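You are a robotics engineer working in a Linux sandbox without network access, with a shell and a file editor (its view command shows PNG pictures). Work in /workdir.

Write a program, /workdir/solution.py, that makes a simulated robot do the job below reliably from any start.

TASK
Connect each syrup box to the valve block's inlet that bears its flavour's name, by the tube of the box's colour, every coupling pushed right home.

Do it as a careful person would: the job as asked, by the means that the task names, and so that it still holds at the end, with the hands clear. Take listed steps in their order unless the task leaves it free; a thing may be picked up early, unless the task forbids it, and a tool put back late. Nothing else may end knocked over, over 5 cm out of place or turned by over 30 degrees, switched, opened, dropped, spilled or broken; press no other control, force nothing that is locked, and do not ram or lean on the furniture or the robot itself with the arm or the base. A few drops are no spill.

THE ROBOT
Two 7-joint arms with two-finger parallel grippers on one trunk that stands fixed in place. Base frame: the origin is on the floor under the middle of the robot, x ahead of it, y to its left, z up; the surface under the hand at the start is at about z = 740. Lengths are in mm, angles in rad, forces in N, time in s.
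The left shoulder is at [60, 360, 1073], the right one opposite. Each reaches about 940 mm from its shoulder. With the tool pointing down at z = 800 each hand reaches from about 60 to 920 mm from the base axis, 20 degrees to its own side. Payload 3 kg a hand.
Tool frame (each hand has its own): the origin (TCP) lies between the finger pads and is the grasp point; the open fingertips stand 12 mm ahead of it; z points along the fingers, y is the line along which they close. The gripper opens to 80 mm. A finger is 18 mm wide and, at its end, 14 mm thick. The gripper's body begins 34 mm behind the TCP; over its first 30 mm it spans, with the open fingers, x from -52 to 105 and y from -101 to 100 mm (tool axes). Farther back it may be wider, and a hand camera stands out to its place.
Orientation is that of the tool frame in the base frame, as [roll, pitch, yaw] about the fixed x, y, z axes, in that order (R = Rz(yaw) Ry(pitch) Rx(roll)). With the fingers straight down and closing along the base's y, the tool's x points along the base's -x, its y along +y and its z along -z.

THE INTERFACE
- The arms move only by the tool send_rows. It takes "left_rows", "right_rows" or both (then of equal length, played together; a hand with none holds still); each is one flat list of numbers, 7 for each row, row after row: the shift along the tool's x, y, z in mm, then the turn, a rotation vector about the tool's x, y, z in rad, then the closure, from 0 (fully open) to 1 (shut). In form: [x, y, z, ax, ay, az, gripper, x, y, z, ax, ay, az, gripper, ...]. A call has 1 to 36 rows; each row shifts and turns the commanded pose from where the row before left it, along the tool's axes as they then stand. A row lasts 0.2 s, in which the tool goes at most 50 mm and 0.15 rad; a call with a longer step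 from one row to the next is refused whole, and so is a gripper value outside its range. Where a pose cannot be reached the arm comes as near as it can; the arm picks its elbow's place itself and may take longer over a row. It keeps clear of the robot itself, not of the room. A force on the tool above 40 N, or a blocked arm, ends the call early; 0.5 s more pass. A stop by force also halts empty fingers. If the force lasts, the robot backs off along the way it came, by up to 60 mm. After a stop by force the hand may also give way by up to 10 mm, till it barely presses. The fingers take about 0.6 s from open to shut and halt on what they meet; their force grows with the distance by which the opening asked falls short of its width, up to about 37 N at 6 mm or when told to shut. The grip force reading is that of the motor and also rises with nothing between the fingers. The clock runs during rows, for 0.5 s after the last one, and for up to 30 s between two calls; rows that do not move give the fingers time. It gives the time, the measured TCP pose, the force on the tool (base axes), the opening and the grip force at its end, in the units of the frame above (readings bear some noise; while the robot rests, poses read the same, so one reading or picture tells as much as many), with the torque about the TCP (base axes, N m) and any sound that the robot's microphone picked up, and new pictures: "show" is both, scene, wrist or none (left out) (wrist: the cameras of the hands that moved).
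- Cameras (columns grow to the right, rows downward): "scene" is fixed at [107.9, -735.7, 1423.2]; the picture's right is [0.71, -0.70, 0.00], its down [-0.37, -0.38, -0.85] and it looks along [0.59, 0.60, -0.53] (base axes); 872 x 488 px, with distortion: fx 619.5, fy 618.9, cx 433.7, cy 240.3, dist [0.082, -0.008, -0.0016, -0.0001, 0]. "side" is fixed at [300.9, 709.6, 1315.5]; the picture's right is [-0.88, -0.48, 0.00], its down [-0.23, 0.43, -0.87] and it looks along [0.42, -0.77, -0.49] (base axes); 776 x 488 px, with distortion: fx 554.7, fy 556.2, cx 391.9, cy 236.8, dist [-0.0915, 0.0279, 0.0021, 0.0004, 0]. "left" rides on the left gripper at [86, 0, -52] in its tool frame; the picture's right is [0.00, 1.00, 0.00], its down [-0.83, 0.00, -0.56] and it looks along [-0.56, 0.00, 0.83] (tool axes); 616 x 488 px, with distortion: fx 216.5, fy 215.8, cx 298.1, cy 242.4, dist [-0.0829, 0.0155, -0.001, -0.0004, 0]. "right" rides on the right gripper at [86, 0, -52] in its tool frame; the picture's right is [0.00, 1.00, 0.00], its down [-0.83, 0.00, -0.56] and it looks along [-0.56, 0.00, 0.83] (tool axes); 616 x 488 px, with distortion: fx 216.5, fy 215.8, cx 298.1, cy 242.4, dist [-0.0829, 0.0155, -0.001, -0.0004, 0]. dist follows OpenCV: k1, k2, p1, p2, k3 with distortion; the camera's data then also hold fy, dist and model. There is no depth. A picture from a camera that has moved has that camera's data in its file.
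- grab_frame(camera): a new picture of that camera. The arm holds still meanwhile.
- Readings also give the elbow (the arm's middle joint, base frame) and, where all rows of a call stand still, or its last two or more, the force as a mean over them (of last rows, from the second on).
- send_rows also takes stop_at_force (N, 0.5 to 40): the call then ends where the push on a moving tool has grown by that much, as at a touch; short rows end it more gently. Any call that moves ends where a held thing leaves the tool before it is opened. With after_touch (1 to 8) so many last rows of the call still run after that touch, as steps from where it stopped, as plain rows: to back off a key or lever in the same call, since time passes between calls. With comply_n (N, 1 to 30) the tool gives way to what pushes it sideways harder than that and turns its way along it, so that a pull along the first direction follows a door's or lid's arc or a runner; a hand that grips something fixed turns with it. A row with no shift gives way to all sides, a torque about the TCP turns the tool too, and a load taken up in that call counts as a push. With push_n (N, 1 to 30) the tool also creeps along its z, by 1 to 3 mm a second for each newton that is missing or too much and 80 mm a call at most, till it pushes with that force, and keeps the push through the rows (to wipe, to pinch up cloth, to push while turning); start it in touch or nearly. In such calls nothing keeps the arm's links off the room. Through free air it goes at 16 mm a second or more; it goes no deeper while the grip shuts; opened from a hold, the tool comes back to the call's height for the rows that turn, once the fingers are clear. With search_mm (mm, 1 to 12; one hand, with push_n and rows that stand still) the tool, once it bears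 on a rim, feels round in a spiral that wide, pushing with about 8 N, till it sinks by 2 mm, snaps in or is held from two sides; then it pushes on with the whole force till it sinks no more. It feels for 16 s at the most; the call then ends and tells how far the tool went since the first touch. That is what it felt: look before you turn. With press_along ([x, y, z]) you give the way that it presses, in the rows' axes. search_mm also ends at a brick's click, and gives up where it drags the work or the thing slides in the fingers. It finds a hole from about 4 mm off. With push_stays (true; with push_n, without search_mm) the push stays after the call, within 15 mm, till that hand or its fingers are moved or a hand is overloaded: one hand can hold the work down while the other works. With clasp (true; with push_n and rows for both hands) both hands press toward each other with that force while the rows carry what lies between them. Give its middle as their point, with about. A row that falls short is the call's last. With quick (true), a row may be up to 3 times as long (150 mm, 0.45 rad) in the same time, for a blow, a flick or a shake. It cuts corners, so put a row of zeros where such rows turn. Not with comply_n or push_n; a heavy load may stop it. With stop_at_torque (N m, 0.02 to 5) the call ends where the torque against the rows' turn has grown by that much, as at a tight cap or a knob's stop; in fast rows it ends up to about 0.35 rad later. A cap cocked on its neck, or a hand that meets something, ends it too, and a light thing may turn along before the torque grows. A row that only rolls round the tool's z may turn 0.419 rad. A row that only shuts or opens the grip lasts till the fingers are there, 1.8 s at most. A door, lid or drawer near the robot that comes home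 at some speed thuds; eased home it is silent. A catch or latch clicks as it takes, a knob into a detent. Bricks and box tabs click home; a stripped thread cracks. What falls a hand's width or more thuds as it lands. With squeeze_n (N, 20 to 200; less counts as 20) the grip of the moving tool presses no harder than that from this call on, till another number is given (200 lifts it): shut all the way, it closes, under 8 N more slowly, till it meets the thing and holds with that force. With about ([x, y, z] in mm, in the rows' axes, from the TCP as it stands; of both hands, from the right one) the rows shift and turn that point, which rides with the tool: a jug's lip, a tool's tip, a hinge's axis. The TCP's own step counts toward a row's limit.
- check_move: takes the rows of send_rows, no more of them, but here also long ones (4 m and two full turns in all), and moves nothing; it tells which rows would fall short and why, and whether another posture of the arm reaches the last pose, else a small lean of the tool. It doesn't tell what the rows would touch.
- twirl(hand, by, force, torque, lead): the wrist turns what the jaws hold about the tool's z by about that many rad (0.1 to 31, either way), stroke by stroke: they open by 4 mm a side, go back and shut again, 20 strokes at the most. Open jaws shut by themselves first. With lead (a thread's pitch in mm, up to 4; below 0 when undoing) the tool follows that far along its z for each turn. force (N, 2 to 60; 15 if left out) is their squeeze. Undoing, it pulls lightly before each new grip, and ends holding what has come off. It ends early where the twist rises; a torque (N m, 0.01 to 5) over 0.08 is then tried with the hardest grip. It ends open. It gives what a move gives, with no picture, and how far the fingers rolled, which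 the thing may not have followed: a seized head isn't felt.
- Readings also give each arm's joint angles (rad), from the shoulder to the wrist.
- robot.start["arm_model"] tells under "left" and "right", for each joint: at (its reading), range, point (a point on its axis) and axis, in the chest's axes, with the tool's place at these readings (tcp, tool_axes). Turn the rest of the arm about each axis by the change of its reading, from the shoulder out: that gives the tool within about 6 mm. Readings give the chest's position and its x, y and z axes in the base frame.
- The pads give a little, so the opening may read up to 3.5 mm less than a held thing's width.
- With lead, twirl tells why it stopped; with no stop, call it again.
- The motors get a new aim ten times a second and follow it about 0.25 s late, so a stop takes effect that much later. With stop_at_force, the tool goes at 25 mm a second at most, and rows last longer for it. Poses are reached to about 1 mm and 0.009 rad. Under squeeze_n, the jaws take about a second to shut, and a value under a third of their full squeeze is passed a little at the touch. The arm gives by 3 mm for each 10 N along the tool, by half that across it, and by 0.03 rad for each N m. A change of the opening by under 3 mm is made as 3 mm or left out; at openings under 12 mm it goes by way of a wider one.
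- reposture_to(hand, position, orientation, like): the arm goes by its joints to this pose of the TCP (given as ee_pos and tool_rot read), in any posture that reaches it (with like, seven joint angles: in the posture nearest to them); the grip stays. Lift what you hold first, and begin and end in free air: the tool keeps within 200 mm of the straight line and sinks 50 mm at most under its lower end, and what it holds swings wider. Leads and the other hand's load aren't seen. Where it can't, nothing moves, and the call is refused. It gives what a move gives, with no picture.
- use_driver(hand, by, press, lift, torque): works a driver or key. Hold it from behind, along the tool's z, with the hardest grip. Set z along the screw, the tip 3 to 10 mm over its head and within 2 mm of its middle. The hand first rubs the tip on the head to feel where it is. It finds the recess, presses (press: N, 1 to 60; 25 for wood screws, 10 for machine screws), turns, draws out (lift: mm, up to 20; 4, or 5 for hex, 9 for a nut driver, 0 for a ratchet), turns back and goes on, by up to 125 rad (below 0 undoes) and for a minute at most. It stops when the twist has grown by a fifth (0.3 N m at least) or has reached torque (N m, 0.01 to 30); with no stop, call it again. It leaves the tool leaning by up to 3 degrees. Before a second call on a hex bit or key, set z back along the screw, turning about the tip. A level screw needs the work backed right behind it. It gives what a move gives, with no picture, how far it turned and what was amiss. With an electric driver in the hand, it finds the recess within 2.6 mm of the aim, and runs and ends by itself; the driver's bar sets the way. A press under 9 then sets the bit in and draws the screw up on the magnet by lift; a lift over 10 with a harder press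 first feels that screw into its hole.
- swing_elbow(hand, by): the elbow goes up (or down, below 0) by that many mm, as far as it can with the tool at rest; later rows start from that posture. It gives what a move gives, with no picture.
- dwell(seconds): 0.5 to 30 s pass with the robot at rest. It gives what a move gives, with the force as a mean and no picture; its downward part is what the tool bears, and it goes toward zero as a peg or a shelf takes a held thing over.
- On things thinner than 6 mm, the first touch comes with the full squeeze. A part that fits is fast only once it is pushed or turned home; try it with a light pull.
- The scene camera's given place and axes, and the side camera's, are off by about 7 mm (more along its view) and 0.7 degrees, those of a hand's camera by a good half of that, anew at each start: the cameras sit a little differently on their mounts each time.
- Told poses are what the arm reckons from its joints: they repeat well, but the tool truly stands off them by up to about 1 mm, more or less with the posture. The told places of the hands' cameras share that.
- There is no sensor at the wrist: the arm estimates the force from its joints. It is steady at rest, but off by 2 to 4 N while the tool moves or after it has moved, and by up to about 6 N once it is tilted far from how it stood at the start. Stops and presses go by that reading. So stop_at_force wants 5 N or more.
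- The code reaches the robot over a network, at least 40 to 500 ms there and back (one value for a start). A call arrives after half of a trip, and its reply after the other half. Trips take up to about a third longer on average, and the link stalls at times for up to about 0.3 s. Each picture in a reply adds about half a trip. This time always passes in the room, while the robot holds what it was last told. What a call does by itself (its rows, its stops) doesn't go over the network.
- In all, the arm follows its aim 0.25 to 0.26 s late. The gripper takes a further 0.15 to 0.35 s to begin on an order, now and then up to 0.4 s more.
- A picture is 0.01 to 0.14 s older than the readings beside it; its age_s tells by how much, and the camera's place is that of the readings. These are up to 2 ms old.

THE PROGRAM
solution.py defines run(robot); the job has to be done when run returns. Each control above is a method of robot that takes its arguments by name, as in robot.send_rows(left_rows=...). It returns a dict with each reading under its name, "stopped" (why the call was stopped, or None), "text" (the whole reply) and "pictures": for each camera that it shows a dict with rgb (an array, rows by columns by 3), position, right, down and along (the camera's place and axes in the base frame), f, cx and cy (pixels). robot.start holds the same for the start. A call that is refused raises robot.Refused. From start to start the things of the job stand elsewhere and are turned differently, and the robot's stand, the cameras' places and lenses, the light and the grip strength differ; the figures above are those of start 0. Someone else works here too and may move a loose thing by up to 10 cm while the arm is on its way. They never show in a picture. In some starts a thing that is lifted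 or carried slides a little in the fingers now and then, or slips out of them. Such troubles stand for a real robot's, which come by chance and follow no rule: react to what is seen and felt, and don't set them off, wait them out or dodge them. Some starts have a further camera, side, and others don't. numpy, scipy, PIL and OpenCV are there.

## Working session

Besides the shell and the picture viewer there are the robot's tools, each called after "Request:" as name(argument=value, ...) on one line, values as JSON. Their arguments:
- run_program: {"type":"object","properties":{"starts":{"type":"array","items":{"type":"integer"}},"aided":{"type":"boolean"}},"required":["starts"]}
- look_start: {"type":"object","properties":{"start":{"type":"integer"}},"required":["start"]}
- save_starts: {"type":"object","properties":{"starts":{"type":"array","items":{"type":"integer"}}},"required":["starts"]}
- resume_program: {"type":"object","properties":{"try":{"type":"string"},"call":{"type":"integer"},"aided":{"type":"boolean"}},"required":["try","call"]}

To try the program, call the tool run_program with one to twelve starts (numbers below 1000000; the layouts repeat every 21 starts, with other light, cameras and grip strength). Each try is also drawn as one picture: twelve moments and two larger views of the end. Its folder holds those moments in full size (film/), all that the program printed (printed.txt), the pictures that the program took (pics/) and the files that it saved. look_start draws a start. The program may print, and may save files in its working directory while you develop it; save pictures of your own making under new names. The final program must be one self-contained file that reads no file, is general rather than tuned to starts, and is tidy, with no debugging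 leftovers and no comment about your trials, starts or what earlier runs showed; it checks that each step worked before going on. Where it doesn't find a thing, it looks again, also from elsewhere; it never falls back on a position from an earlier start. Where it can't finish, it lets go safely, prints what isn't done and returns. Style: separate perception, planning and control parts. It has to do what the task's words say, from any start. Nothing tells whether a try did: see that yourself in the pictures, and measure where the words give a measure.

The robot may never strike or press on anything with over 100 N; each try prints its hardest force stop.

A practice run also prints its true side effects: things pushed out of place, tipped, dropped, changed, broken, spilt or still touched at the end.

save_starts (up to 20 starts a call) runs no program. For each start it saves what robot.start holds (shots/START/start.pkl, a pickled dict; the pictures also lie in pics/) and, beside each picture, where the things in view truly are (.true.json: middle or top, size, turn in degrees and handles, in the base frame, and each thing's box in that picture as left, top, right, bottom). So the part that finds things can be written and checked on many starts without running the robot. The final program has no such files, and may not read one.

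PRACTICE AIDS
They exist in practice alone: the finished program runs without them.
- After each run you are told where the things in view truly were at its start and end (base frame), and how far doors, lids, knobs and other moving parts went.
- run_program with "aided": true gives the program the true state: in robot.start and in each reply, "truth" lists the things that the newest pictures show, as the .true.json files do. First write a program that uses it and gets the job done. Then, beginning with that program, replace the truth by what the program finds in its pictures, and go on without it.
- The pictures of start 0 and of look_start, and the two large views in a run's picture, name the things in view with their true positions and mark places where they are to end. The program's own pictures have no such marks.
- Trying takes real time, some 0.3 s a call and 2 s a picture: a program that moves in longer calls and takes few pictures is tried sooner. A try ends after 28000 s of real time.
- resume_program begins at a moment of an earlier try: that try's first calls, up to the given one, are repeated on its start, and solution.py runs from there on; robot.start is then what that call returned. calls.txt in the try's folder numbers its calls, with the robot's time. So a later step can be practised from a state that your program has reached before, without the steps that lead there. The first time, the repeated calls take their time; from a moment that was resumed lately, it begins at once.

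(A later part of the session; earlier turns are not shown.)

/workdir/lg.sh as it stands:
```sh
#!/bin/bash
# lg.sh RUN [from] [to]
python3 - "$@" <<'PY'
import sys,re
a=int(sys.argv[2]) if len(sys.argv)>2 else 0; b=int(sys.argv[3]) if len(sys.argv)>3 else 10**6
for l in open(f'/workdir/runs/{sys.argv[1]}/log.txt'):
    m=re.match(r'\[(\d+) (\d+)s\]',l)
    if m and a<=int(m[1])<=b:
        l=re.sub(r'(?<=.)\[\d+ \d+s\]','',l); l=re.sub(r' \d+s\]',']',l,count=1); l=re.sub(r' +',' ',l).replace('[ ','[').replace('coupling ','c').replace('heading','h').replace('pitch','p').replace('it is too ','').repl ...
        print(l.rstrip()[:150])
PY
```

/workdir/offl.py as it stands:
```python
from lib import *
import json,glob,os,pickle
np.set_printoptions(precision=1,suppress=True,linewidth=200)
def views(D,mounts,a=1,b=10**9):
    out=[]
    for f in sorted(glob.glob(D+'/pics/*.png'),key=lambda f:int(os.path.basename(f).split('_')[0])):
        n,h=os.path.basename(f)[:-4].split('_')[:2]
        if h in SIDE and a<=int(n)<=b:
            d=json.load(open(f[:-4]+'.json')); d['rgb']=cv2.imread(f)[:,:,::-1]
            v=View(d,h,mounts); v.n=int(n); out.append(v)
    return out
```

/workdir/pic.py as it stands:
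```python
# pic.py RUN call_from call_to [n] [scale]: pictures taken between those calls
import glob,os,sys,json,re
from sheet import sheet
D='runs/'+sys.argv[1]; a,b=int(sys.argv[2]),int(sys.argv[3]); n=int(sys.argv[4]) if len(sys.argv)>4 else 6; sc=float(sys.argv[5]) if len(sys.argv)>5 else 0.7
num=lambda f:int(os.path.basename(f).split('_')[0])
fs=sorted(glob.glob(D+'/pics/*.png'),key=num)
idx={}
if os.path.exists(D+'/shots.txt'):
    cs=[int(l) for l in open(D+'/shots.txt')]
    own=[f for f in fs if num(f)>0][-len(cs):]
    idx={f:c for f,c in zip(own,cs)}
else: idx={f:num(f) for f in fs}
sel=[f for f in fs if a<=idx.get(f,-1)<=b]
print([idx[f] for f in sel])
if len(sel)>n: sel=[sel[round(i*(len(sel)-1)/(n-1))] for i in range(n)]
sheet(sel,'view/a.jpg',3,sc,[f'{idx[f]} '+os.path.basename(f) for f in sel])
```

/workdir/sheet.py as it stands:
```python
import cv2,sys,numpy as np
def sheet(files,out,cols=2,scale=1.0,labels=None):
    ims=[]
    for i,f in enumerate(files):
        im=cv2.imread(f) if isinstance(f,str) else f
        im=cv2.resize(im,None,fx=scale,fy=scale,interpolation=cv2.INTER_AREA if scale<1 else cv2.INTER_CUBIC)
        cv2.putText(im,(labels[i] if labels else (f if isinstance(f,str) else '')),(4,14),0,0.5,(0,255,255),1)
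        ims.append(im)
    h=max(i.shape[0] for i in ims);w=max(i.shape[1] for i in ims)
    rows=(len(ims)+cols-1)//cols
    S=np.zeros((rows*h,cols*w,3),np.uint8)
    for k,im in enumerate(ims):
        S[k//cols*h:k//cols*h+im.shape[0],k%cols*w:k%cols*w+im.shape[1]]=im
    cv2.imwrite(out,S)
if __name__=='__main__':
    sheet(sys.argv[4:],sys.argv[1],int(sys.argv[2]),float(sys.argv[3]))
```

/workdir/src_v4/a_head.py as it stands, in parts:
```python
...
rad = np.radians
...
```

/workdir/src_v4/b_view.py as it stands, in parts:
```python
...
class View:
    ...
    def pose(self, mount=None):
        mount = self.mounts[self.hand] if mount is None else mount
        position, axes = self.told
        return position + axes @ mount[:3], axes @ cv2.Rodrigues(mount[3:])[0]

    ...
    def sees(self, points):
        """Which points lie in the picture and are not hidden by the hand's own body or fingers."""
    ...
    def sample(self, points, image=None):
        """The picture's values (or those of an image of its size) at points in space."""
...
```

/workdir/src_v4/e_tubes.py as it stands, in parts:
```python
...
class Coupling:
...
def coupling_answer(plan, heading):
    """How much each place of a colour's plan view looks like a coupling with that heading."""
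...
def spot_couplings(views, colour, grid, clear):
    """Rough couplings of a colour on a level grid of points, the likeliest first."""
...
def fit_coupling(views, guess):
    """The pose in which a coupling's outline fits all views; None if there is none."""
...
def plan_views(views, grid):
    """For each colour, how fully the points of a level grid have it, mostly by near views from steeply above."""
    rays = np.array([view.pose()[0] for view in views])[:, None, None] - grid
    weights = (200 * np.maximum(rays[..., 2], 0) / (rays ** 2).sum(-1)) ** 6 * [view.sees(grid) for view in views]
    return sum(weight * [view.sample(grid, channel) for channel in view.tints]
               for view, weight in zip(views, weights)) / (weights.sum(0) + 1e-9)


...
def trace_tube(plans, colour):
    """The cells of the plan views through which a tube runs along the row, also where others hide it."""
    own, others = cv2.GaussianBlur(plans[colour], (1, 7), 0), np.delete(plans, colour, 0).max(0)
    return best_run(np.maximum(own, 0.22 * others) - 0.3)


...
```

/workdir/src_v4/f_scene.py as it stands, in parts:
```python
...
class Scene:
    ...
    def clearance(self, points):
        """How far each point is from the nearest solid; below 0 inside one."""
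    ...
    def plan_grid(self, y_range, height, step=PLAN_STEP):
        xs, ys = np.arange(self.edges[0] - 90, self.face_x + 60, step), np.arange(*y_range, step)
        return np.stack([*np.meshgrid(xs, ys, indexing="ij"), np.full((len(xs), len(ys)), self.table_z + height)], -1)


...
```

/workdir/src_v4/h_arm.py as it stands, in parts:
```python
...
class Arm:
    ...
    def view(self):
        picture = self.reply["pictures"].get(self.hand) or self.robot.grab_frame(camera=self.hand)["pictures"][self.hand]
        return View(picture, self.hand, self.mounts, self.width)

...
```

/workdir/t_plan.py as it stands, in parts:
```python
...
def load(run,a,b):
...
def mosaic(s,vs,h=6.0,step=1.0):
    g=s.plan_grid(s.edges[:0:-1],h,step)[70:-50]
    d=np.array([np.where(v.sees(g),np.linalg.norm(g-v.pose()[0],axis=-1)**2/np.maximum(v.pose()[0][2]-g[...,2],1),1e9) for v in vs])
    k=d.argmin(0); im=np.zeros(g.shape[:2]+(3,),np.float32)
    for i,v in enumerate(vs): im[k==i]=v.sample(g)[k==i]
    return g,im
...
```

```bash
cd /workdir; ./lg.sh 033_start17 0 540 | grep -v saved | grep -v "rolls\|peek\|port off"; ./lg.sh 033_start17 640 900 | grep "scan\|==\|Look"
```

```text
[24] [794.6 -99.8 792.7] [536.6 540.5 -659.7]
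[36] scan 0~:733,-224/742,318 1~:598,-434/644,111 2~:746,-419/764,129 3~[4]:667,-359/688,183 4~:683,-263/659,294
[36] == shift 1 1 445 None
[39] c1 at [646.1 103.4 748.8], h 85 p 0: no room fingers
[42] -> [645 460] by [-90 0]
[47] grip [0.3 -0.5 -1.6] [-1.6 -0.2 2 ] 28.1
[66] scan 0~:731,-224/742,318 1~:623,-83/644,462 2~:745,-419/764,129 3~[4]:662,-359/688,183 4~:683,-263/659,294
[66] == shift 4 1 445 None
[70] c4 at [658.2 276.4 748.8], h 90 p 0: no room fingers
[73] -> [681 460] by [-90 0]
[79] grip [0.3 -0.5 -1.7] [0.3 -1.3 0.9] 28.1
[100] scan 0~:733,-224/740,318 1~:623,-80/637,462 2~:745,-419/764,129 3~:667,-359/688,183 4:691,-76/681,462
[100] == shift 3 -1 565 None
[103] c3 at [664.5 -358.1 748.8], h -94 p 0: None
[106] -> [663 -580] by [90 0]
[110] grip [0.1 0.1 -1.8] [0.6 -0.8 2.6] 28.1
[129] scan 0~:731,-224/742,318 1~:623,-83/637,462 2~:746,-419/764,129 3~[4]:662,-575/688,-38 4~:682,-269/673,285
[129] == shift 0 1 445 None
[132] c0 at [740.6 312.2 748.8], h 87 p 0: near the row
[135] -> [711 475] by [-90 10]
[141] STOP stopped in row 1 (left hand): the force on the tool passed its limit at 40 N (the readings are from after the
[141] grip [0.3 0.6 -1.5] [1 -1 2.8] 28.3
[146] c0 at [739.2 312.8 748.8], h 86 p 0: near the row
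[149] -> [711 475] by [-90 10]
[153] grip [0.8 -0.2 -1.4] [0.9 0.8 2.3] 28.1
[173] scan 0~:724,-65/712,480 1~:623,-80/638,462 2~:745,-419/764,129 3~[4]:662,-578/688,-35 4~:682,-269/673,285
[173] == shift 4 1 445 None
[178] c4 at [671.2 269.6 748.8], h 88 p 0: no room fingers
[181] -> [675 460] by [-90 0]
[185] grip [-0.6 0.2 -1.6] [0.8 0.1 0.5] 28.1
[207] scan 0~:725,-65/719,480 1~:623,-83/631,462 2~:746,-419/764,129 3~:662,-548/698,-11 4:695,-77/674,462
[207] == shift 1 -1 72 651.5763231984381
[211] c1 at [622.3 -79.5 748.8], h -92 p 0: None
[212] -> [657 -79] by [90 0]
[219] grip [-0.1 0.4 -1.2] [0.8 -1 2.4] 28.1
[238] scan 0~:725,-65/719,480 1~:659,-80/631,462 2~:746,-419/764,129 3~:664,-548/698,-11 4:695,-77/674,462
[238] == tube 2
[241] c2 at [764.5 123.5 748.8], h 85 p 0: near the row
[242] -> [609 123] by [-90 26]
[247] grip [0.5 -0.7 -1.3] [0.3 -1.8 3.9] 28.1
[255] c2 at [604.1 123.8 748.8], h 105 p 0: None
[260] grip [0.3 -0.2 -0.4] [2.2 1.7 0.7] 14.8
[274] found 13.0 off [0 -1.3 0.5] 13.7/-10 14.3/-9 17.4/-3! 18.5/-11 18.5/-2 True
[284] c2 at [717.2 -261.1 748.8], h -39 p 0: None
[289] grip [-0.2 0 0.5] [-0.3 0.1 1.8] 15.3
[305] found 10.8 off [-0 -0.5 -1.2] 11.5/-8 11.8/-11 12.6/-14 13.0/-14 16.1/-11 17.5/-13! 17.5/-9 17.4/-3 True
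[318] scan 0~:725,-65/719,480 1~:659,-83/632,465 3~:661,-548/698,-11 4:695,-77/674,462
[318] == tube 1
[321] c1 at [631 461.9 748.8], h 91 p 0: None
[326] grip [-0.3 -0.2 -0.1] [0 -0.7 0.7] 14.8
[354] found 9.3 off [-0 -0.7 -2.1] 10.6/-5 11.1/-15 11.4/-12 12.0/-15 12.5/-18 12.9/-16 13.4/-16 17.5/-7! 17.5/-12 17.5/-2 True
[362] c1 at [641.5 327.4 748.8], h 74 p 0: None
[368] grip [-0.4 0.4 -0.2] [0.4 0 1.4] 15.2
[386] found 11.3 off [0 -0.4 -0.2] 12.4/-8 13.1/-12 15.6/-9 17.6/-11! 17.6/-11 17.5/0 True
[399] scan 0~:727,-65/719,480 3~:662,-548/698,-11 4:694,-77/680,462
[399] == tube 3
[402] c3 at [662.5 -551.9 748.8], h -91 p 0: None
[407] grip [0.1 0.1 0 ] [0.1 -0.7 1.9] 15.0
[431] found 11.5 off [-0 -0.1 -0.7] 12.1/-8 12.8/-13 15.5/-7! 15.5/-9 15.5/-3 True
[439] c3 at [633.7 -482.8 748.8], h -75 p 0: None
[447] grip [0.1 -0.1 -0.1] [0 -2 1.8] 15.0
[462] found 10.5 off [0 -0.5 0 ] 11.1/-7 12.3/-10 15.5/-6! 15.6/-7 15.6/-2 True
[475] scan 0~:724,-65/719,480 4~:698,-308/671,231
[475] == shift 4 -1 565 None
[479] c4 at [697.9 -310.3 748.8], h -87 p 0: near the row
[482] c4 at [697.6 -309.5 748.8], h -84 p 0: near the row
[485] c4 at [697.9 -310.1 748.8], h -86 p 0: near the row
[488] c4 at [697.6 -310.3 748.8], h -86 p 0: near the row
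[491] c4 at [697.2 -310.3 748.8], h -87 p 0: near the row
[494] c4 at [697.7 -310.3 748.8], h -86 p 0: near the row
[497] c4 at [697.8 -309.6 748.8], h -84 p 0: near the row
[500] c4 at [697.5 -310.1 748.8], h -87 p 0: near the row
[500] Looking again, since the ccould not be freed.
[511] scan 0~:725,-68/719,480 4~:698,-308/671,231
[511] == shift 4 -1 565 None
[515] c4 at [697.8 -310.3 748.8], h -87 p 0: near the row
[518] c4 at [697.6 -310.2 748.8], h -86 p 0: near the row
[521] c4 at [697.7 -310.3 748.8], h -87 p 0: near the row
[524] c4 at [697.5 -309.7 748.8], h -84 p 0: near the row
[527] c4 at [697.8 -310.1 748.8], h -87 p 0: near the row
[530] c4 at [697.4 -310.3 748.8], h -87 p 0: near the row
[533] c4 at [697.6 -309.7 748.8], h -85 p 0: near the row
[536] c4 at [697.9 -309.6 748.8], h -84 p 0: near the row
[536] Looking again, since the ccould not be freed.
[647] Looking again, since the ccould not be freed.
[659] scan 0~:727,-65/719,480 4~:697,-308/668,231
[659] == tube 4
[685] Looking again, since the ccould not be freed.
[696] scan 0~:728,-65/719,480 4~:698,-308/668,231
[696] == tube 4
[722] Looking again, since the ccould not be freed.
[734] scan 0~:724,-65/719,480 4~:697,-308/668,231
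[734] == tube 4
[760] Looking again, since the ccould not be freed.
[772] scan 0~:725,-65/719,480 4~:700,-311/668,243
[772] == tube 4
[798] Looking again, since the ccould not be freed.
[810] scan 0~:724,-65/719,480 4~:698,-308/668,231
[810] == tube 0
[890] scan 4~:698,-308/671,231
```

```bash
cd /workdir; sed -n '249,256p' runs/033_start18/calls.txt | cut -c1-400; python3 pic.py 033_start18 251 253 3 0.7; cp view/a.jpg view/b.jpg;  python3 pic.py 033_start12 197 199 3 0.8
```

```text
249 712.4 s send_rows
250 714.9 s send_rows
251 717.6 s send_rows
252 719.8 s send_rows
253 722.3 s send_rows
254 726.8 s send_rows
255 729.0 s send_rows
256 731.4 s send_rows
[251, 252, 253]
[197, 198, 199]
```

View /workdir/view/a.jpg

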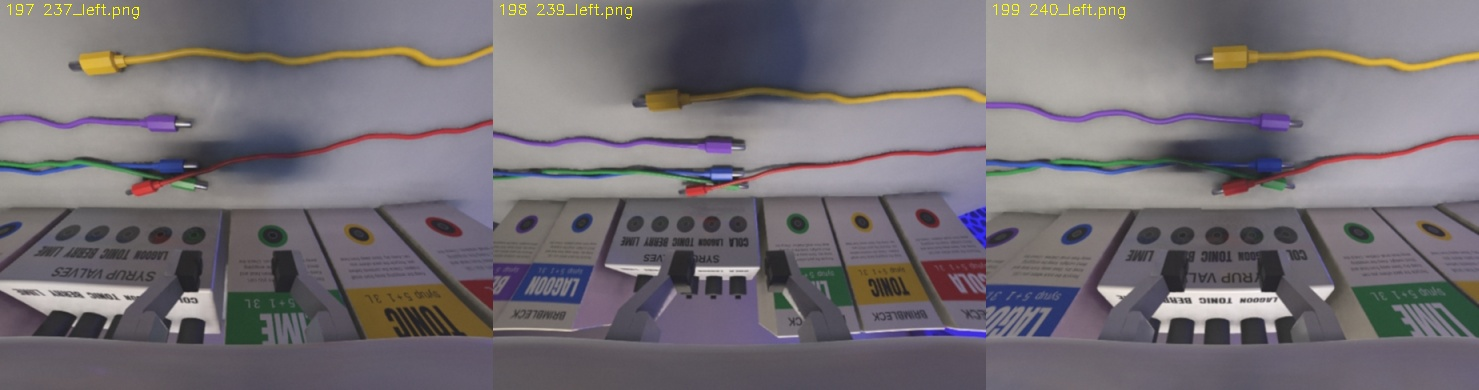

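```bash
cd /workdir; cat > /tmp/t1.py <<'EOF'
import sys; sys.path.insert(0,'/workdir')
from t_plan import *
s,vs=load('033_start12',197,199)
for v in vs: v.opening=42; print(v.pose()[0])
grid=s.plan_grid((-200,250),8.0)
seen = np.array([view.sees(grid) for view in vs]); values = np.array([view.sample(grid, view.tints[2]) for view in vs])
plan = ((values * seen).sum(0) / np.maximum(seen.sum(0), 2) * (s.clearance(grid)>0)).astype(np.float32)
print(max(coupling_answer(plan,h).max() for h in rad(np.arange(-180,180,15))))
print(spot_couplings(vs,2,grid,s.clearance(grid)>0))
for g in (Coupling(2,np.array([754,23,748.]),np.pi/2),Coupling(2,np.array([750,30,748.]),np.pi/2)): print(fit_coupling(vs,g))
ims=[np.dstack([v.sample(grid)[...,k] for k in (2,1,0)]) for v in vs]+[np.dstack([x*255]*3) for x in values]
cv2.imwrite('view/a.jpg',cv2.resize(np.vstack([np.hstack([i[130:230,70:230] for i in ims[:3]]),np.hstack([i[130:230,70:230] for i in ims[3:]])]),None,fx=3,fy=3))
s,vs=load('033_start17',88,100)
print(len(vs))
grid = s.plan_grid(np.array(s.edges[:0:-1]) + [-60, 60], 6.0)[:, ::2]
for v in vs: v.opening=42 if v.hand=='left' else 0
plans = plan_views(vs, grid) * (s.clearance(grid) > 0)
run=trace_tube(plans,4); p=grid[run]; print(p[0],p[-1],np.linalg.norm(p[0]-p[-1]))
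g,im=mosaic(s,vs); cv2.imwrite('view/b.jpg',im[::-1,::-1,::-1])
EOF
python3 /tmp/t1.py
```

```text
[634.3  90.7 935.3]
[539.9  27.1 904.1]
[634.5 -39.4 934.8]
0.42694542
[]
Coupling(colour=2, centre=array([748.3,  24.3, 753.6]), heading=np.float64(1.7933434273500604), pitch=np.float64(0.24567944718311166), misfit=0.23686959749010664)
Coupling(colour=2, centre=array([748.2,  24.3, 753.6]), heading=np.float64(1.7969173800313643), pitch=np.float64(0.2491522271510566), misfit=0.23685221831537656)
10
[694.1 -95.7 746.8] [748.1 600.3 746.8] 698.0916845228855[ WARN:0@15.257] global loadsave.cpp:1063 imwrite_ Unsupported depth image for selected encoder is fallbacked to CV_8U.
```

View /workdir/view/a.jpg

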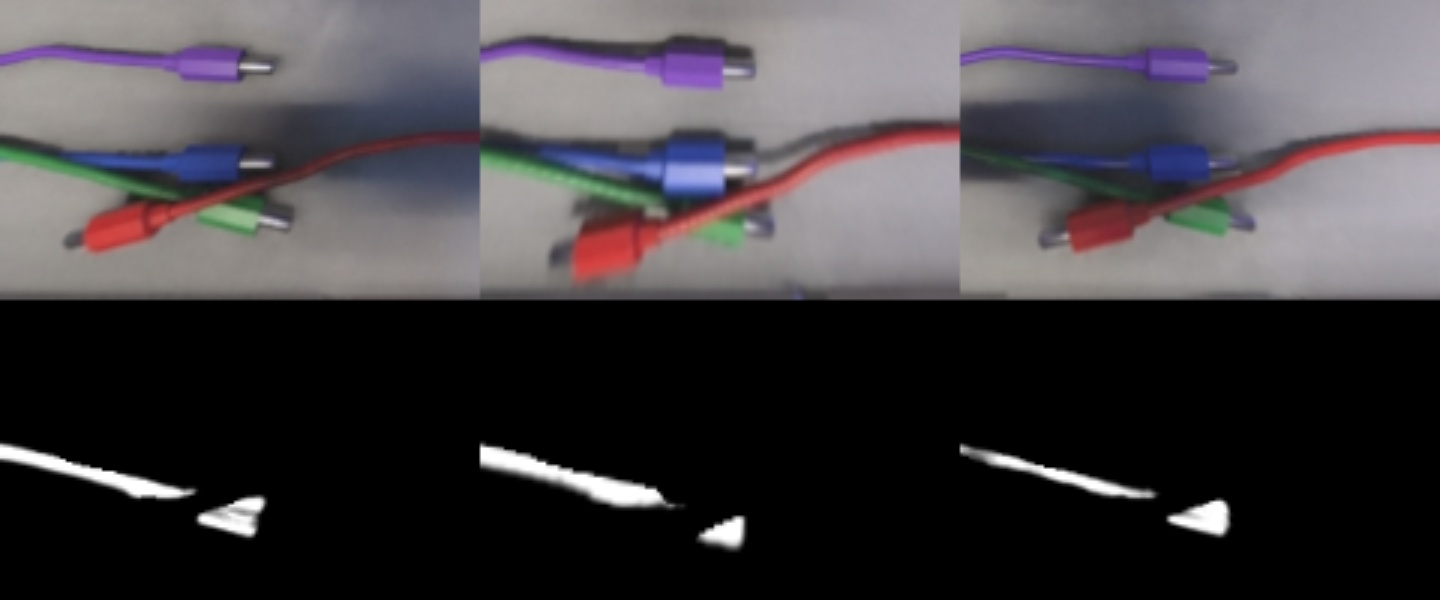

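View /workdir/view/b.jpg

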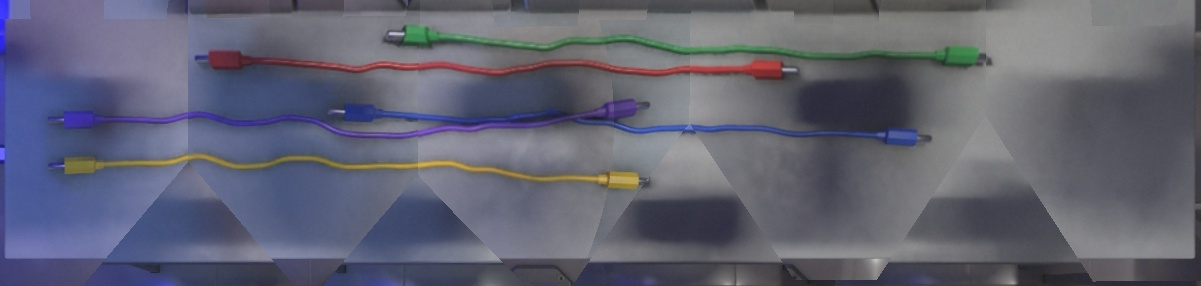

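```bash
cd /workdir; python3 pic.py 033_start17 476 479 3 0.8; ./lg.sh 033_start52 560 640 | grep -v "saved\|rolls"; ./lg.sh 033_start5 850 1000 | grep -v "saved\|rolls"
```

```text
[477, 478, 479]
[567] scan 0~:705,-30/702,512 4~:676,-537/627,0
[567] == tube 4
[570] c4 at [677.7 -538.7 748.5], h -89 p 0: None
[575] grip [-0 0.1 0.4] [1.5 0.7 2.7] 15.0
[585] peek [635 -445 1340] r702,513,9 r702,-35,9 p635,-550,108 p635,-426,592
[588] peek [666 -41 875] r702,513,9 r702,-35,9 p545,-524,9 p666,-23,127
[600] found 10.4 off [0 -0.3 0.7] 11.1/-7 12.1/-14 14.8/-5! 14.8/-8 14.8/-2 True
[603] peek [741 -92 845] r702,513,9 r702,-35,9 p545,-510,9
[606] Looking again, since the cis not where it was expected.
[619] scan 0~:703,-30/702,512 4:545,-506
[619] == tube 4
[623] c4 at [545.2 -505.8 748.5], h -92 p 0: None
[630] grip [0.1 -0.1 -0.7] [0.1 0.1 3 ] 15.0
[632] port off by [0.4 0.2 0 ]
[854] c3 at [699 -553.7 749 ], h -90 p 0: None
[859] grip [-0.6 0.5 0.4] [-1.2 0.5 1 ] 14.7
[867] peek [644 -417 1342] b644,-518,108 b645,-398,592 p710,-1,9 p654,-545,9
[870] peek [662 -12 877] b664,-458,27 b662,8,127 p710,-1,9 p654,-545,9
[883] found 9.6 off [0 -0.6 0.2] 10.3/-10 11.0/-13 13.5/-6 15.0/-11! 15.0/-12 14.9/-1 True
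[886] peek [740 -9 844] b674,-453,9 p710,0,9 p650,-545,9
[891] c3 at [672.9 -448 749 ], h -71 p 0: no room fingers
[892] -> [615 -448] by [90 0]
[899] grip [0.3 0.4 -1.3] [-0.7 -0.9 4.7] 37.0
[900] the tube caught [672 -448 778] [-0.2 -1.2 0.7]
[901] Looking again, since the tube slipped out of the fingers.
[914] scan 3:673,-445 4~:652,-538/709,1
[914] == tube 3
[918] c3 at [673.2 -445.9 749 ], h -73 p 0: no room fingers
[919] -> [615 -446] by [90 0]
[924] grip [-0.3 0.6 -1.8] [0 -0.4 4.4] 37.2
[925] the tube caught [673 -445 774] [-1.3 0.4 1.4]
[926] Looking again, since the tube slipped out of the fingers.
[939] scan 3:672,-446 4~:650,-538/709,1
[939] == tube 3
[943] c3 at [673.1 -447.2 749 ], h -73 p 0: no room fingers
[944] -> [615 -447] by [90 0]
[949] grip [-0.5 0.2 -1.3] [0 -2 2.9] 28.6
[957] c3 at [613.7 -445.3 749 ], h -89 p 0: None
[962] grip [0.4 0.5 -0.2] [-0.8 0.1 1.1] 15.0
[964] port off by [-0.1 -0.4 0 ]
[977] found 9.6 off [0 -1.8 -0.1] 10.2/-8 10.9/-12 12.4/-11 15.3/-7! 15.3/-10 15.3/-3 True
[990] scan 4~:650,-538/709,1
[990] == tube 4
[994] c4 at [648.7 -537.8 749 ], h -94 p 0: None
```

View /workdir/view/a.jpg

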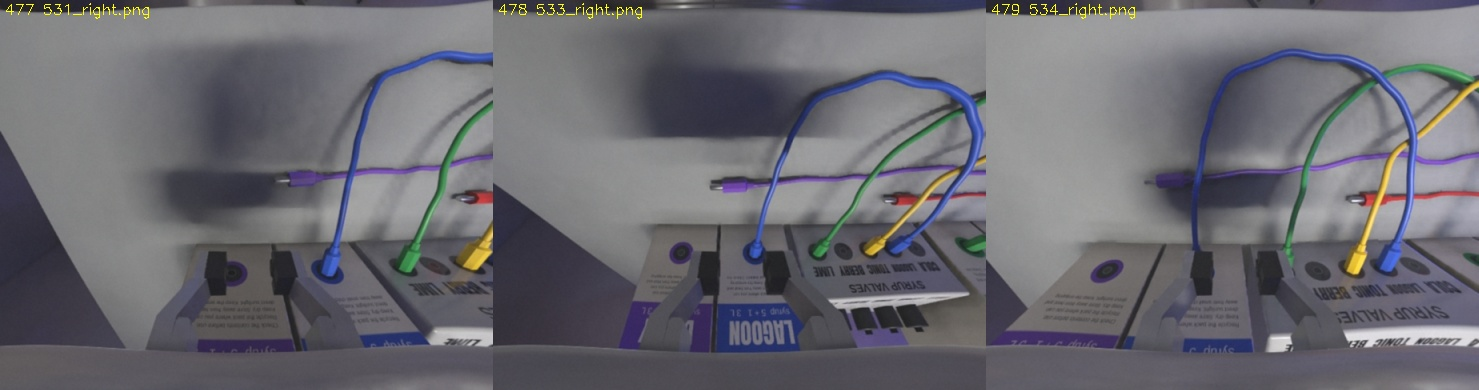

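```bash
cd /workdir; ./lg.sh 033_start61 215 260 | grep -v "saved\|rolls"; echo ...; ./lg.sh 033_start61 540 800 | grep -v "saved\|rolls"
```

```text
[220] grip [0.3 -0.4 0.4] [0.3 -1 -0.3] 14.6
[222] port off by [1.9 -0.8 0 ]
[234] found 11.7 off [0 -0.2 0.5] 12.8/-7 15.5/-8 17.6/-8! 17.6/-10 17.6/-1 True
[241] Looking again, since the cis not where it was expected.
[253] scan 0~:708,-68/657,471 1~:660,-86/615,459 2:754,-274 3~:699,-575/691,-35 4~:651,-575/673,-35
[253] == tube 2
[258] c2 at [755 -274.4 747.5], h -44 p 0: near the row
[259] -> [615 -274] by [69 26]
...
[547] scan 3~:699,-578/691,-38
[547] == tube 3
[550] c3 at [697.4 -578.5 747.5], h -88 p 0: None
[558] grip [0.7 -0.3 0.1] [0.9 -2.7 3.9] 14.6
[567] peek [629 -468 1339] b627,-571,107 b629,-449,591
[570] peek [637 -64 874] b591,-569,9 b637,-45,125
[579] found 9.8 off [0 -0.5 0.6] 10.5/-8 12.4/-10 15.3/-7! 15.2/-7 15.2/-2 True
[582] peek [742 -60 844] b579,-482,9
[587] c3 at [579.1 -477.7 747.5], h -86 p 0: None
[595] grip [-0.6 0.5 -0.2] [-0.3 -1.4 2.4] 15.0
[597] port off by [1.4 2.2 0 ]
[598] port off by [1.4 2.2 0 ]
[609] found 4.9 off [0 -3.6 0.6] 5.1/-5 5.7/-7 6.1/-8 False
[610] port off by [-1 -1.4 0 ]
[618] found 5.0 off [0 -2.8 -0.3] 5.4/-6 5.7/-9 5.8/-7 False
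[618] Looking again, since the cdid not snap into the port.
[637] scan 3:639,-504
[637] == tube 3
[641] c3 at [640 -504.7 747.5], h -84 p 0: None
[646] grip [-0.2 0.2 -0.1] [-0.4 -2.1 3.3] 14.3
[648] port off by [-1.2 -1.2 0 ]
[660] found 4.9 off [0 -3.6 2.8] 5.4/-6 5.8/-10 5.8/-8 False
[661] port off by [0.1 -0.9 0 ]
[672] found 5.1 off [0 -4.3 1.8] 5.6/-7 6.0/-7 6.1/-7 False
[672] Looking again, since the cdid not snap into the port.
[691] scan 3:640,-502
[691] == tube 3
[695] c3 at [640.9 -502.5 747.5], h -82 p 0: None
[703] grip [0.3 0.4 -0.2] [0.3 -1.3 3.2] 14.3
[705] port off by [-0.9 -1.2 0 ]
[713] found -0.2 off [0 -3 0.1] False
[714] port off by [1 -1.2 0 ]
[723] found 4.5 off [0 -2.2 4.2] 4.8/-5 5.2/-7 5.5/-6 False
[723] Looking again, since the cdid not snap into the port.
[742] scan 3:638,-504
[747] box looked for 3 True Port(centre=array([793.7, -279.5, 792.8]), on_box=True, h=-0.026179938779914945, plugged=False)
[747] == tube 3
[750] c3 at [637.7 -504.5 747.5], h -83 p 0: no room camera
[751] -> [609 -519] by [90 0]
[755] grip [0.2 -0 -1.2] [-0.6 -1.8 2.4] 28.1
[763] c3 at [611 -506.8 747.5], h -90 p 0: None
[768] grip [0.1 0.5 -0.3] [-0.6 -2.3 2.6] 14.6
[770] port off by [-1.8 -0.7 0 ]
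[783] found 10.7 off [-0 -0.5 -1.2] 11.7/-11 12.6/-13 13.0/-11 16.0/-5! 16.0/-8 16.0/-3 True
[796] scan
```

```bash
cd /workdir; cat > t_land.py <<'EOF'
import re,sys,glob
for f in sorted(glob.glob(f'runs/{sys.argv[1]}_*/log.txt')):
    L=open(f).read().split('\n'); out=[]; col=None; seq=[]
    for l in L:
        m=re.search(r'== tube (\d)',l)
        if m: col='rygbp'[int(m[1])]
        if 'peek' in l:
            hand=[float(v) for v in re.search(r'peek \[(.*?)\]',l)[1].split()]
            cs=[tuple(map(int,c.split(','))) for c in re.findall(col+r'(-?\d+,-?\d+,-?\d+)',l)]
            t=max(cs,key=lambda c:abs(c[1]-hand[1])+abs(c[2]+740-hand[2])) if cs else None
            if hand[2]>1300: seq=[col]; out.append(seq)
            seq.append(t)
    print(f.split('/')[1][4:],' | '.join(s[0]+' '+' '.join('%d,%d,%d'%t if t else '-' for t in s[1:]) for s in out))
EOF
python3 t_land.py 033; python3 pic.py 033_start61 596 650 6 0.7; grep -h "found\|port off" runs/033_*/log.txt | grep -c found; grep -h "found" runs/033_*/log.txt | grep False | cut -c1-150
```

```text
start12 y 654,468,108 649,460,9 626,379,9 | p 636,-547,107 571,-530,9 570,-518,9 | r 642,527,109 653,520,9 637,464,9 | b 643,-521,108 641,-522,9 618,-435,9
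start17 y 662,416,108 664,409,9 643,331,9 | b 627,-574,108 652,-567,9 635,-487,9 | r 653,481,107 687,477,9 666,414,9
start18 p 590,-651,108 684,-627,9 684,-627,9 | y 664,366,108 665,357,9 643,279,9 | r 664,423,108 651,418,9 639,363,9 | b 606,-625,108 667,-557,15 639,-533,9
start24 y 654,469,109 634,459,9 615,377,9 | p 634,-551,107 607,-537,9 607,-523,9 | r 643,527,108 686,519,9 665,462,9 | b 643,-527,109 675,-520,9 631,-427,9
start35 y 656,467,109 643,460,9 626,381,9 | p 635,-548,109 554,-521,9 556,-515,9 | b 644,-520,109 647,-519,9 624,-435,9 | r 643,525,104 675,524,9 659,467,9
start36 b 655,-475,108 659,-455,8 641,-389,9 | y 645,518,107 567,500,9 563,418,9 | p 650,-500,109 651,-494,9 648,-475,9 | r 626,576,107 642,572,9 631,513,9
start41 p 594,-649,107 595,-636,9 596,-622,9 | y 664,365,108 667,357,9 645,277,9 | r 662,430,108 774,406,9 737,348,9 | b 606,-622,109 591,-618,9 584,-532,9
start5 y 655,465,108 644,465,9 634,387,9 | r 643,530,108 641,524,9 627,464,9 | b 644,-518,108 664,-458,27 674,-453,9 | p 636,-545,107 644,-540,9 643,-524,9
start52 b 643,-522,107 646,-514,9 628,-437,9 | y 656,465,107 685,458,9 654,370,9 | p 635,-550,108 545,-524,9 545,-510,9 | r 641,530,108 643,523,9 629,462,9
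start61 y 663,416,109 642,407,9 622,330,9 | p 615,-596,106 585,-585,9 584,-570,9 | r 657,477,105 654,467,9 636,414,9 | b 627,-571,107 591,-569,9 579,-482,9
start67 y 629,564,108 687,552,9 678,497,9 | p 659,-450,108 660,-443,9 657,-426,9 | r 604,624,102 562,608,9 562,557,9 | b 662,-423,104 689,-425,9 630,-327,9
start9 p 636,-548,107 652,-543,9 648,-522,9 | y 654,464,108 642,458,8 623,380,9 | r 645,521,107 645,518,9 632,462,9 | b 643,-522,108 651,-518,9 622,-431,9
[597, 598, 610, 627, 628, 629, 630, 631, 633, 634, 635, 636, 637, 639, 640, 641, 643, 648]
120
[609 1588s]     found 4.9 off [ 0.  -3.6  0.6] 5.1/-5 5.7/-7 6.1/-8 False
[618 1611s]     found 5.0 off [ 0.  -2.8 -0.3] 5.4/-6 5.7/-9 5.8/-7 False
[660 1746s]     found 4.9 off [ 0.  -3.6  2.8] 5.4/-6 5.8/-10 5.8/-8 False
[672 1773s]     found 5.1 off [ 0.  -4.3  1.8] 5.6/-7 6.0/-7 6.1/-7 False
[713 1898s]     found -0.2 off [ 0.  -3.   0.1] False
[723 1928s]     found 4.5 off [ 0.  -2.2  4.2] 4.8/-5 5.2/-7 5.5/-6 False
```

View /workdir/view/a.jpg

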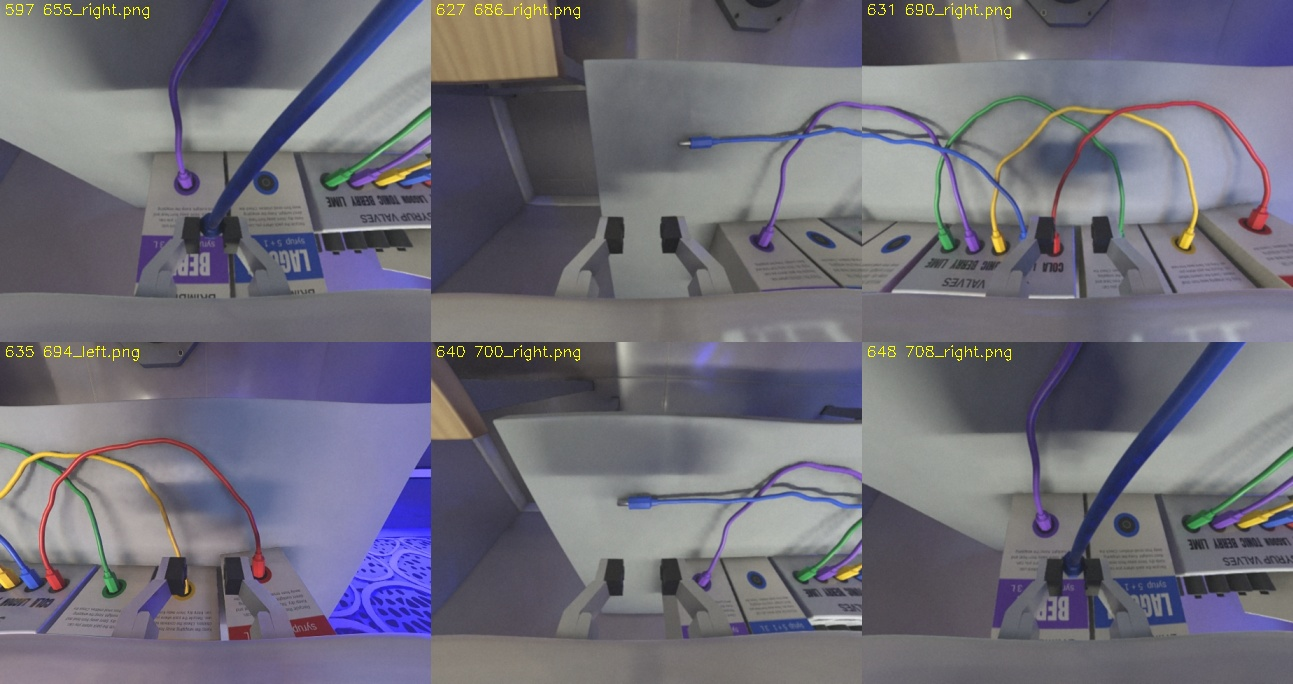

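```bash
cd /workdir; python3 - <<'EOF'
import pickle,glob,sys
sys.path.insert(0,'.'); import lib
for f in sorted(glob.glob('runs/033_start61/state*.pkl'),key=lambda f:int(f.split('state')[-1][:-4])):
    s=pickle.load(open(f,'rb'))['scene']; print(f.split('/')[-1],s.tubes[3].box.centre.round(1),end='; ')
EOF
echo; grep -n "def at_height" -B2 -A42 src/c_ports.py
cat > t_arc.py <<'EOF'
import numpy as np
from scipy.optimize import minimize
def shape(h,mu,share,th0=None,pitch=0.0):
    # s measured from held centre, going outward (+x); returns nose x, tail centre x, tail angle
    n=36; ds=504/n; W=1.0; wt=W*(1-share)/n; EI=69**2*0.93
    def pts(th):
        d=np.column_stack([np.cos(th),np.sin(th)]); L=np.r_[np.full(n,ds),54]
        p0=np.array([23*np.cos(pitch),h+23*np.sin(pitch)]); return p0+np.cumsum(d*L[:,None],0),d
    F=0.0; th=np.full(n+1,-1.2) if th0 is None else th0
    for it in range(8):
        def E(th):
            p,d=pts(th); c=p[-1]-31*d[-1]; e=0.5*EI/ds*(np.diff(np.r_[pitch,th])**2).sum()+wt*p[:-1,1].sum()+share*c[1]
            pen=np.minimum(p[:,1]-4,0); return e+0.5*0.5*(pen**2).sum()+0.25*min(c[1]-8,0)**2-F*p[-1,0]
        th=minimize(E,th,method='L-BFGS-B',options=dict(maxiter=2000,maxfun=200000)).x
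        p,d=pts(th); c=p[-1]-31*d[-1]; N=-0.5*(np.minimum(p[:,1]-4,0).sum()+min(c[1]-8,0))
        if mu==0: break
        F=0.5*F+0.5*mu*N
    return th,p[-1,0],c,np.degrees(th[-1]),N
for share in (0.25,0.5):
  for mu in (0,0.5):
    th=None; out=[]
    for h in (600,515,490,460,420,370,300,220,127):
        th,x,c,a,N=shape(h,mu,share,th); out.append(f'{h}:{x:.0f}/{a:.0f}'+(f'({c[0]:.0f},{c[1]:.0f})' if h in(600,127) else ''))
    print(share,mu,*out,flush=True)
EOF
time python3 t_arc.py
```

```text
state24.pkl [ 795.4 -279.4  791.4]; state55.pkl [ 795.4 -279.4  791.4]; state84.pkl [ 795.4 -279.4  791.4]; state117.pkl [ 795.4 -279.4  791.4]; state153.pkl [ 795.4 -279.4  791.4]; state182.pkl [ 795.4 -279.4  791.4]; state236.pkl [ 795.4 -279.4  791.4]; state241.pkl [ 795.4 -279.4  791.4]; state300.pkl [ 795.4 -279.4  791.4]; state351.pkl [ 795.4 -279.4  791.4]; state377.pkl [ 795.4 -279.4  791.4]; state424.pkl [ 795.4 -279.4  791.4]; state452.pkl [ 795.4 -279.4  791.4]; state503.pkl [ 795.4 -279.4  791.4]; state536.pkl [ 795.4 -279.4  791.4]; state582.pkl [ 795.4 -279.4  791.4]; state624.pkl [ 799.3 -276.2  790.5]; state678.pkl [ 799.3 -276.2  790.5]; state729.pkl [ 799.3 -276.2  790.5]; state785.pkl [ 793.7 -279.5  792.8]; 
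160-
161-
162:def at_height(view, pixel, guess):
163-    """The point at the height of guess that a pixel shows."""
164-    fit = least_squares(lambda xy: view.project([*xy, guess[2]]) - pixel, guess[:2])
165-    return np.array([*fit.x, guess[2]])
166-
167-
168-def facing_views(views, port, least):
169-    return [view for view in views if view.distance(port.centre) < 380
170-            and unit(port.centre - view.pose()[0]) @ port.way_in > least]
171-
172-
173-def face_heading(views, port):
174-    """The heading of a box's front: the one at which its print looks alike from all views."""
175-    views = facing_views(views, port, 0.4)
176-    shades = [grey(view.rgb) for view in views]
177-
178-    def likeness(heading, step):
179-        grid = face_grid(port.centre, heading, np.arange(-48.0, 49, step), np.arange(20.0, 144, step))
180-        prints = np.array([view.sample(grid, shade) for view, shade in zip(views, shades)])
181-        prints = ndimage.gaussian_filter(prints, (0, 1, 1)) - ndimage.gaussian_filter(prints, (0, 4, 4))
182-        masks = np.array([ndimage.minimum_filter(view.sees(grid), 7).ravel() for view in views], float)
183-        prints = prints.reshape(masks.shape) * masks
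184-        power = prints ** 2 @ masks.T
185-        return np.triu(masks @ masks.T * (prints @ prints.T) / np.sqrt(power * power.T + 1e-9), 1).sum()
186-
187-    best = port.heading
188-    for span, turn, step in ((44, 4.0, 2.0), (3, 0.5, 1.0)):
189-        best = max(best + rad(np.arange(-span, span + 0.1, turn)), key=lambda heading: likeness(heading, step))
190-    return float(best)
191-
192-
193-def line_up(inlets):
194-    """Gives the inlets the heading of the face in which they stand side by side."""
195-    places = np.array([inlet.centre for inlet in inlets])
196-    slope = np.polyfit(places[:, 1], places[:, 0], 1)[0]
197-    for inlet in inlets:
198-        inlet.heading = -float(np.arctan(slope))
0.25 0 600:120/-89(120,107) 515:172/-82 490:258/-60 460:312/-44 420:361/-29 370:403/-13 300:463/-6 220:508/4 127:555/3(524,7)
0.25 0.5 600:120/-89(120,107) 515:192/-76 490:264/-61 460:320/-48 420:372/-34 370:420/-21 300:471/-8 220:518/-0 127:557/3(526,7)
0.5 0 600:116/-90(116,107) 515:156/-87 490:250/-66 460:312/-49 420:366/-33 370:413/-17 300:470/-7 220:519/-1 127:557/3(526,7)
0.5 0.5 600:116/-90(116,107) 515:188/-78 490:262/-64 460:320/-52 420:376/-39 370:428/-26 300:479/-11 220:527/-6 127:560/2(529,7)
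real	0m8.932s
user	0m16.979s
sys	0m0.086s
```

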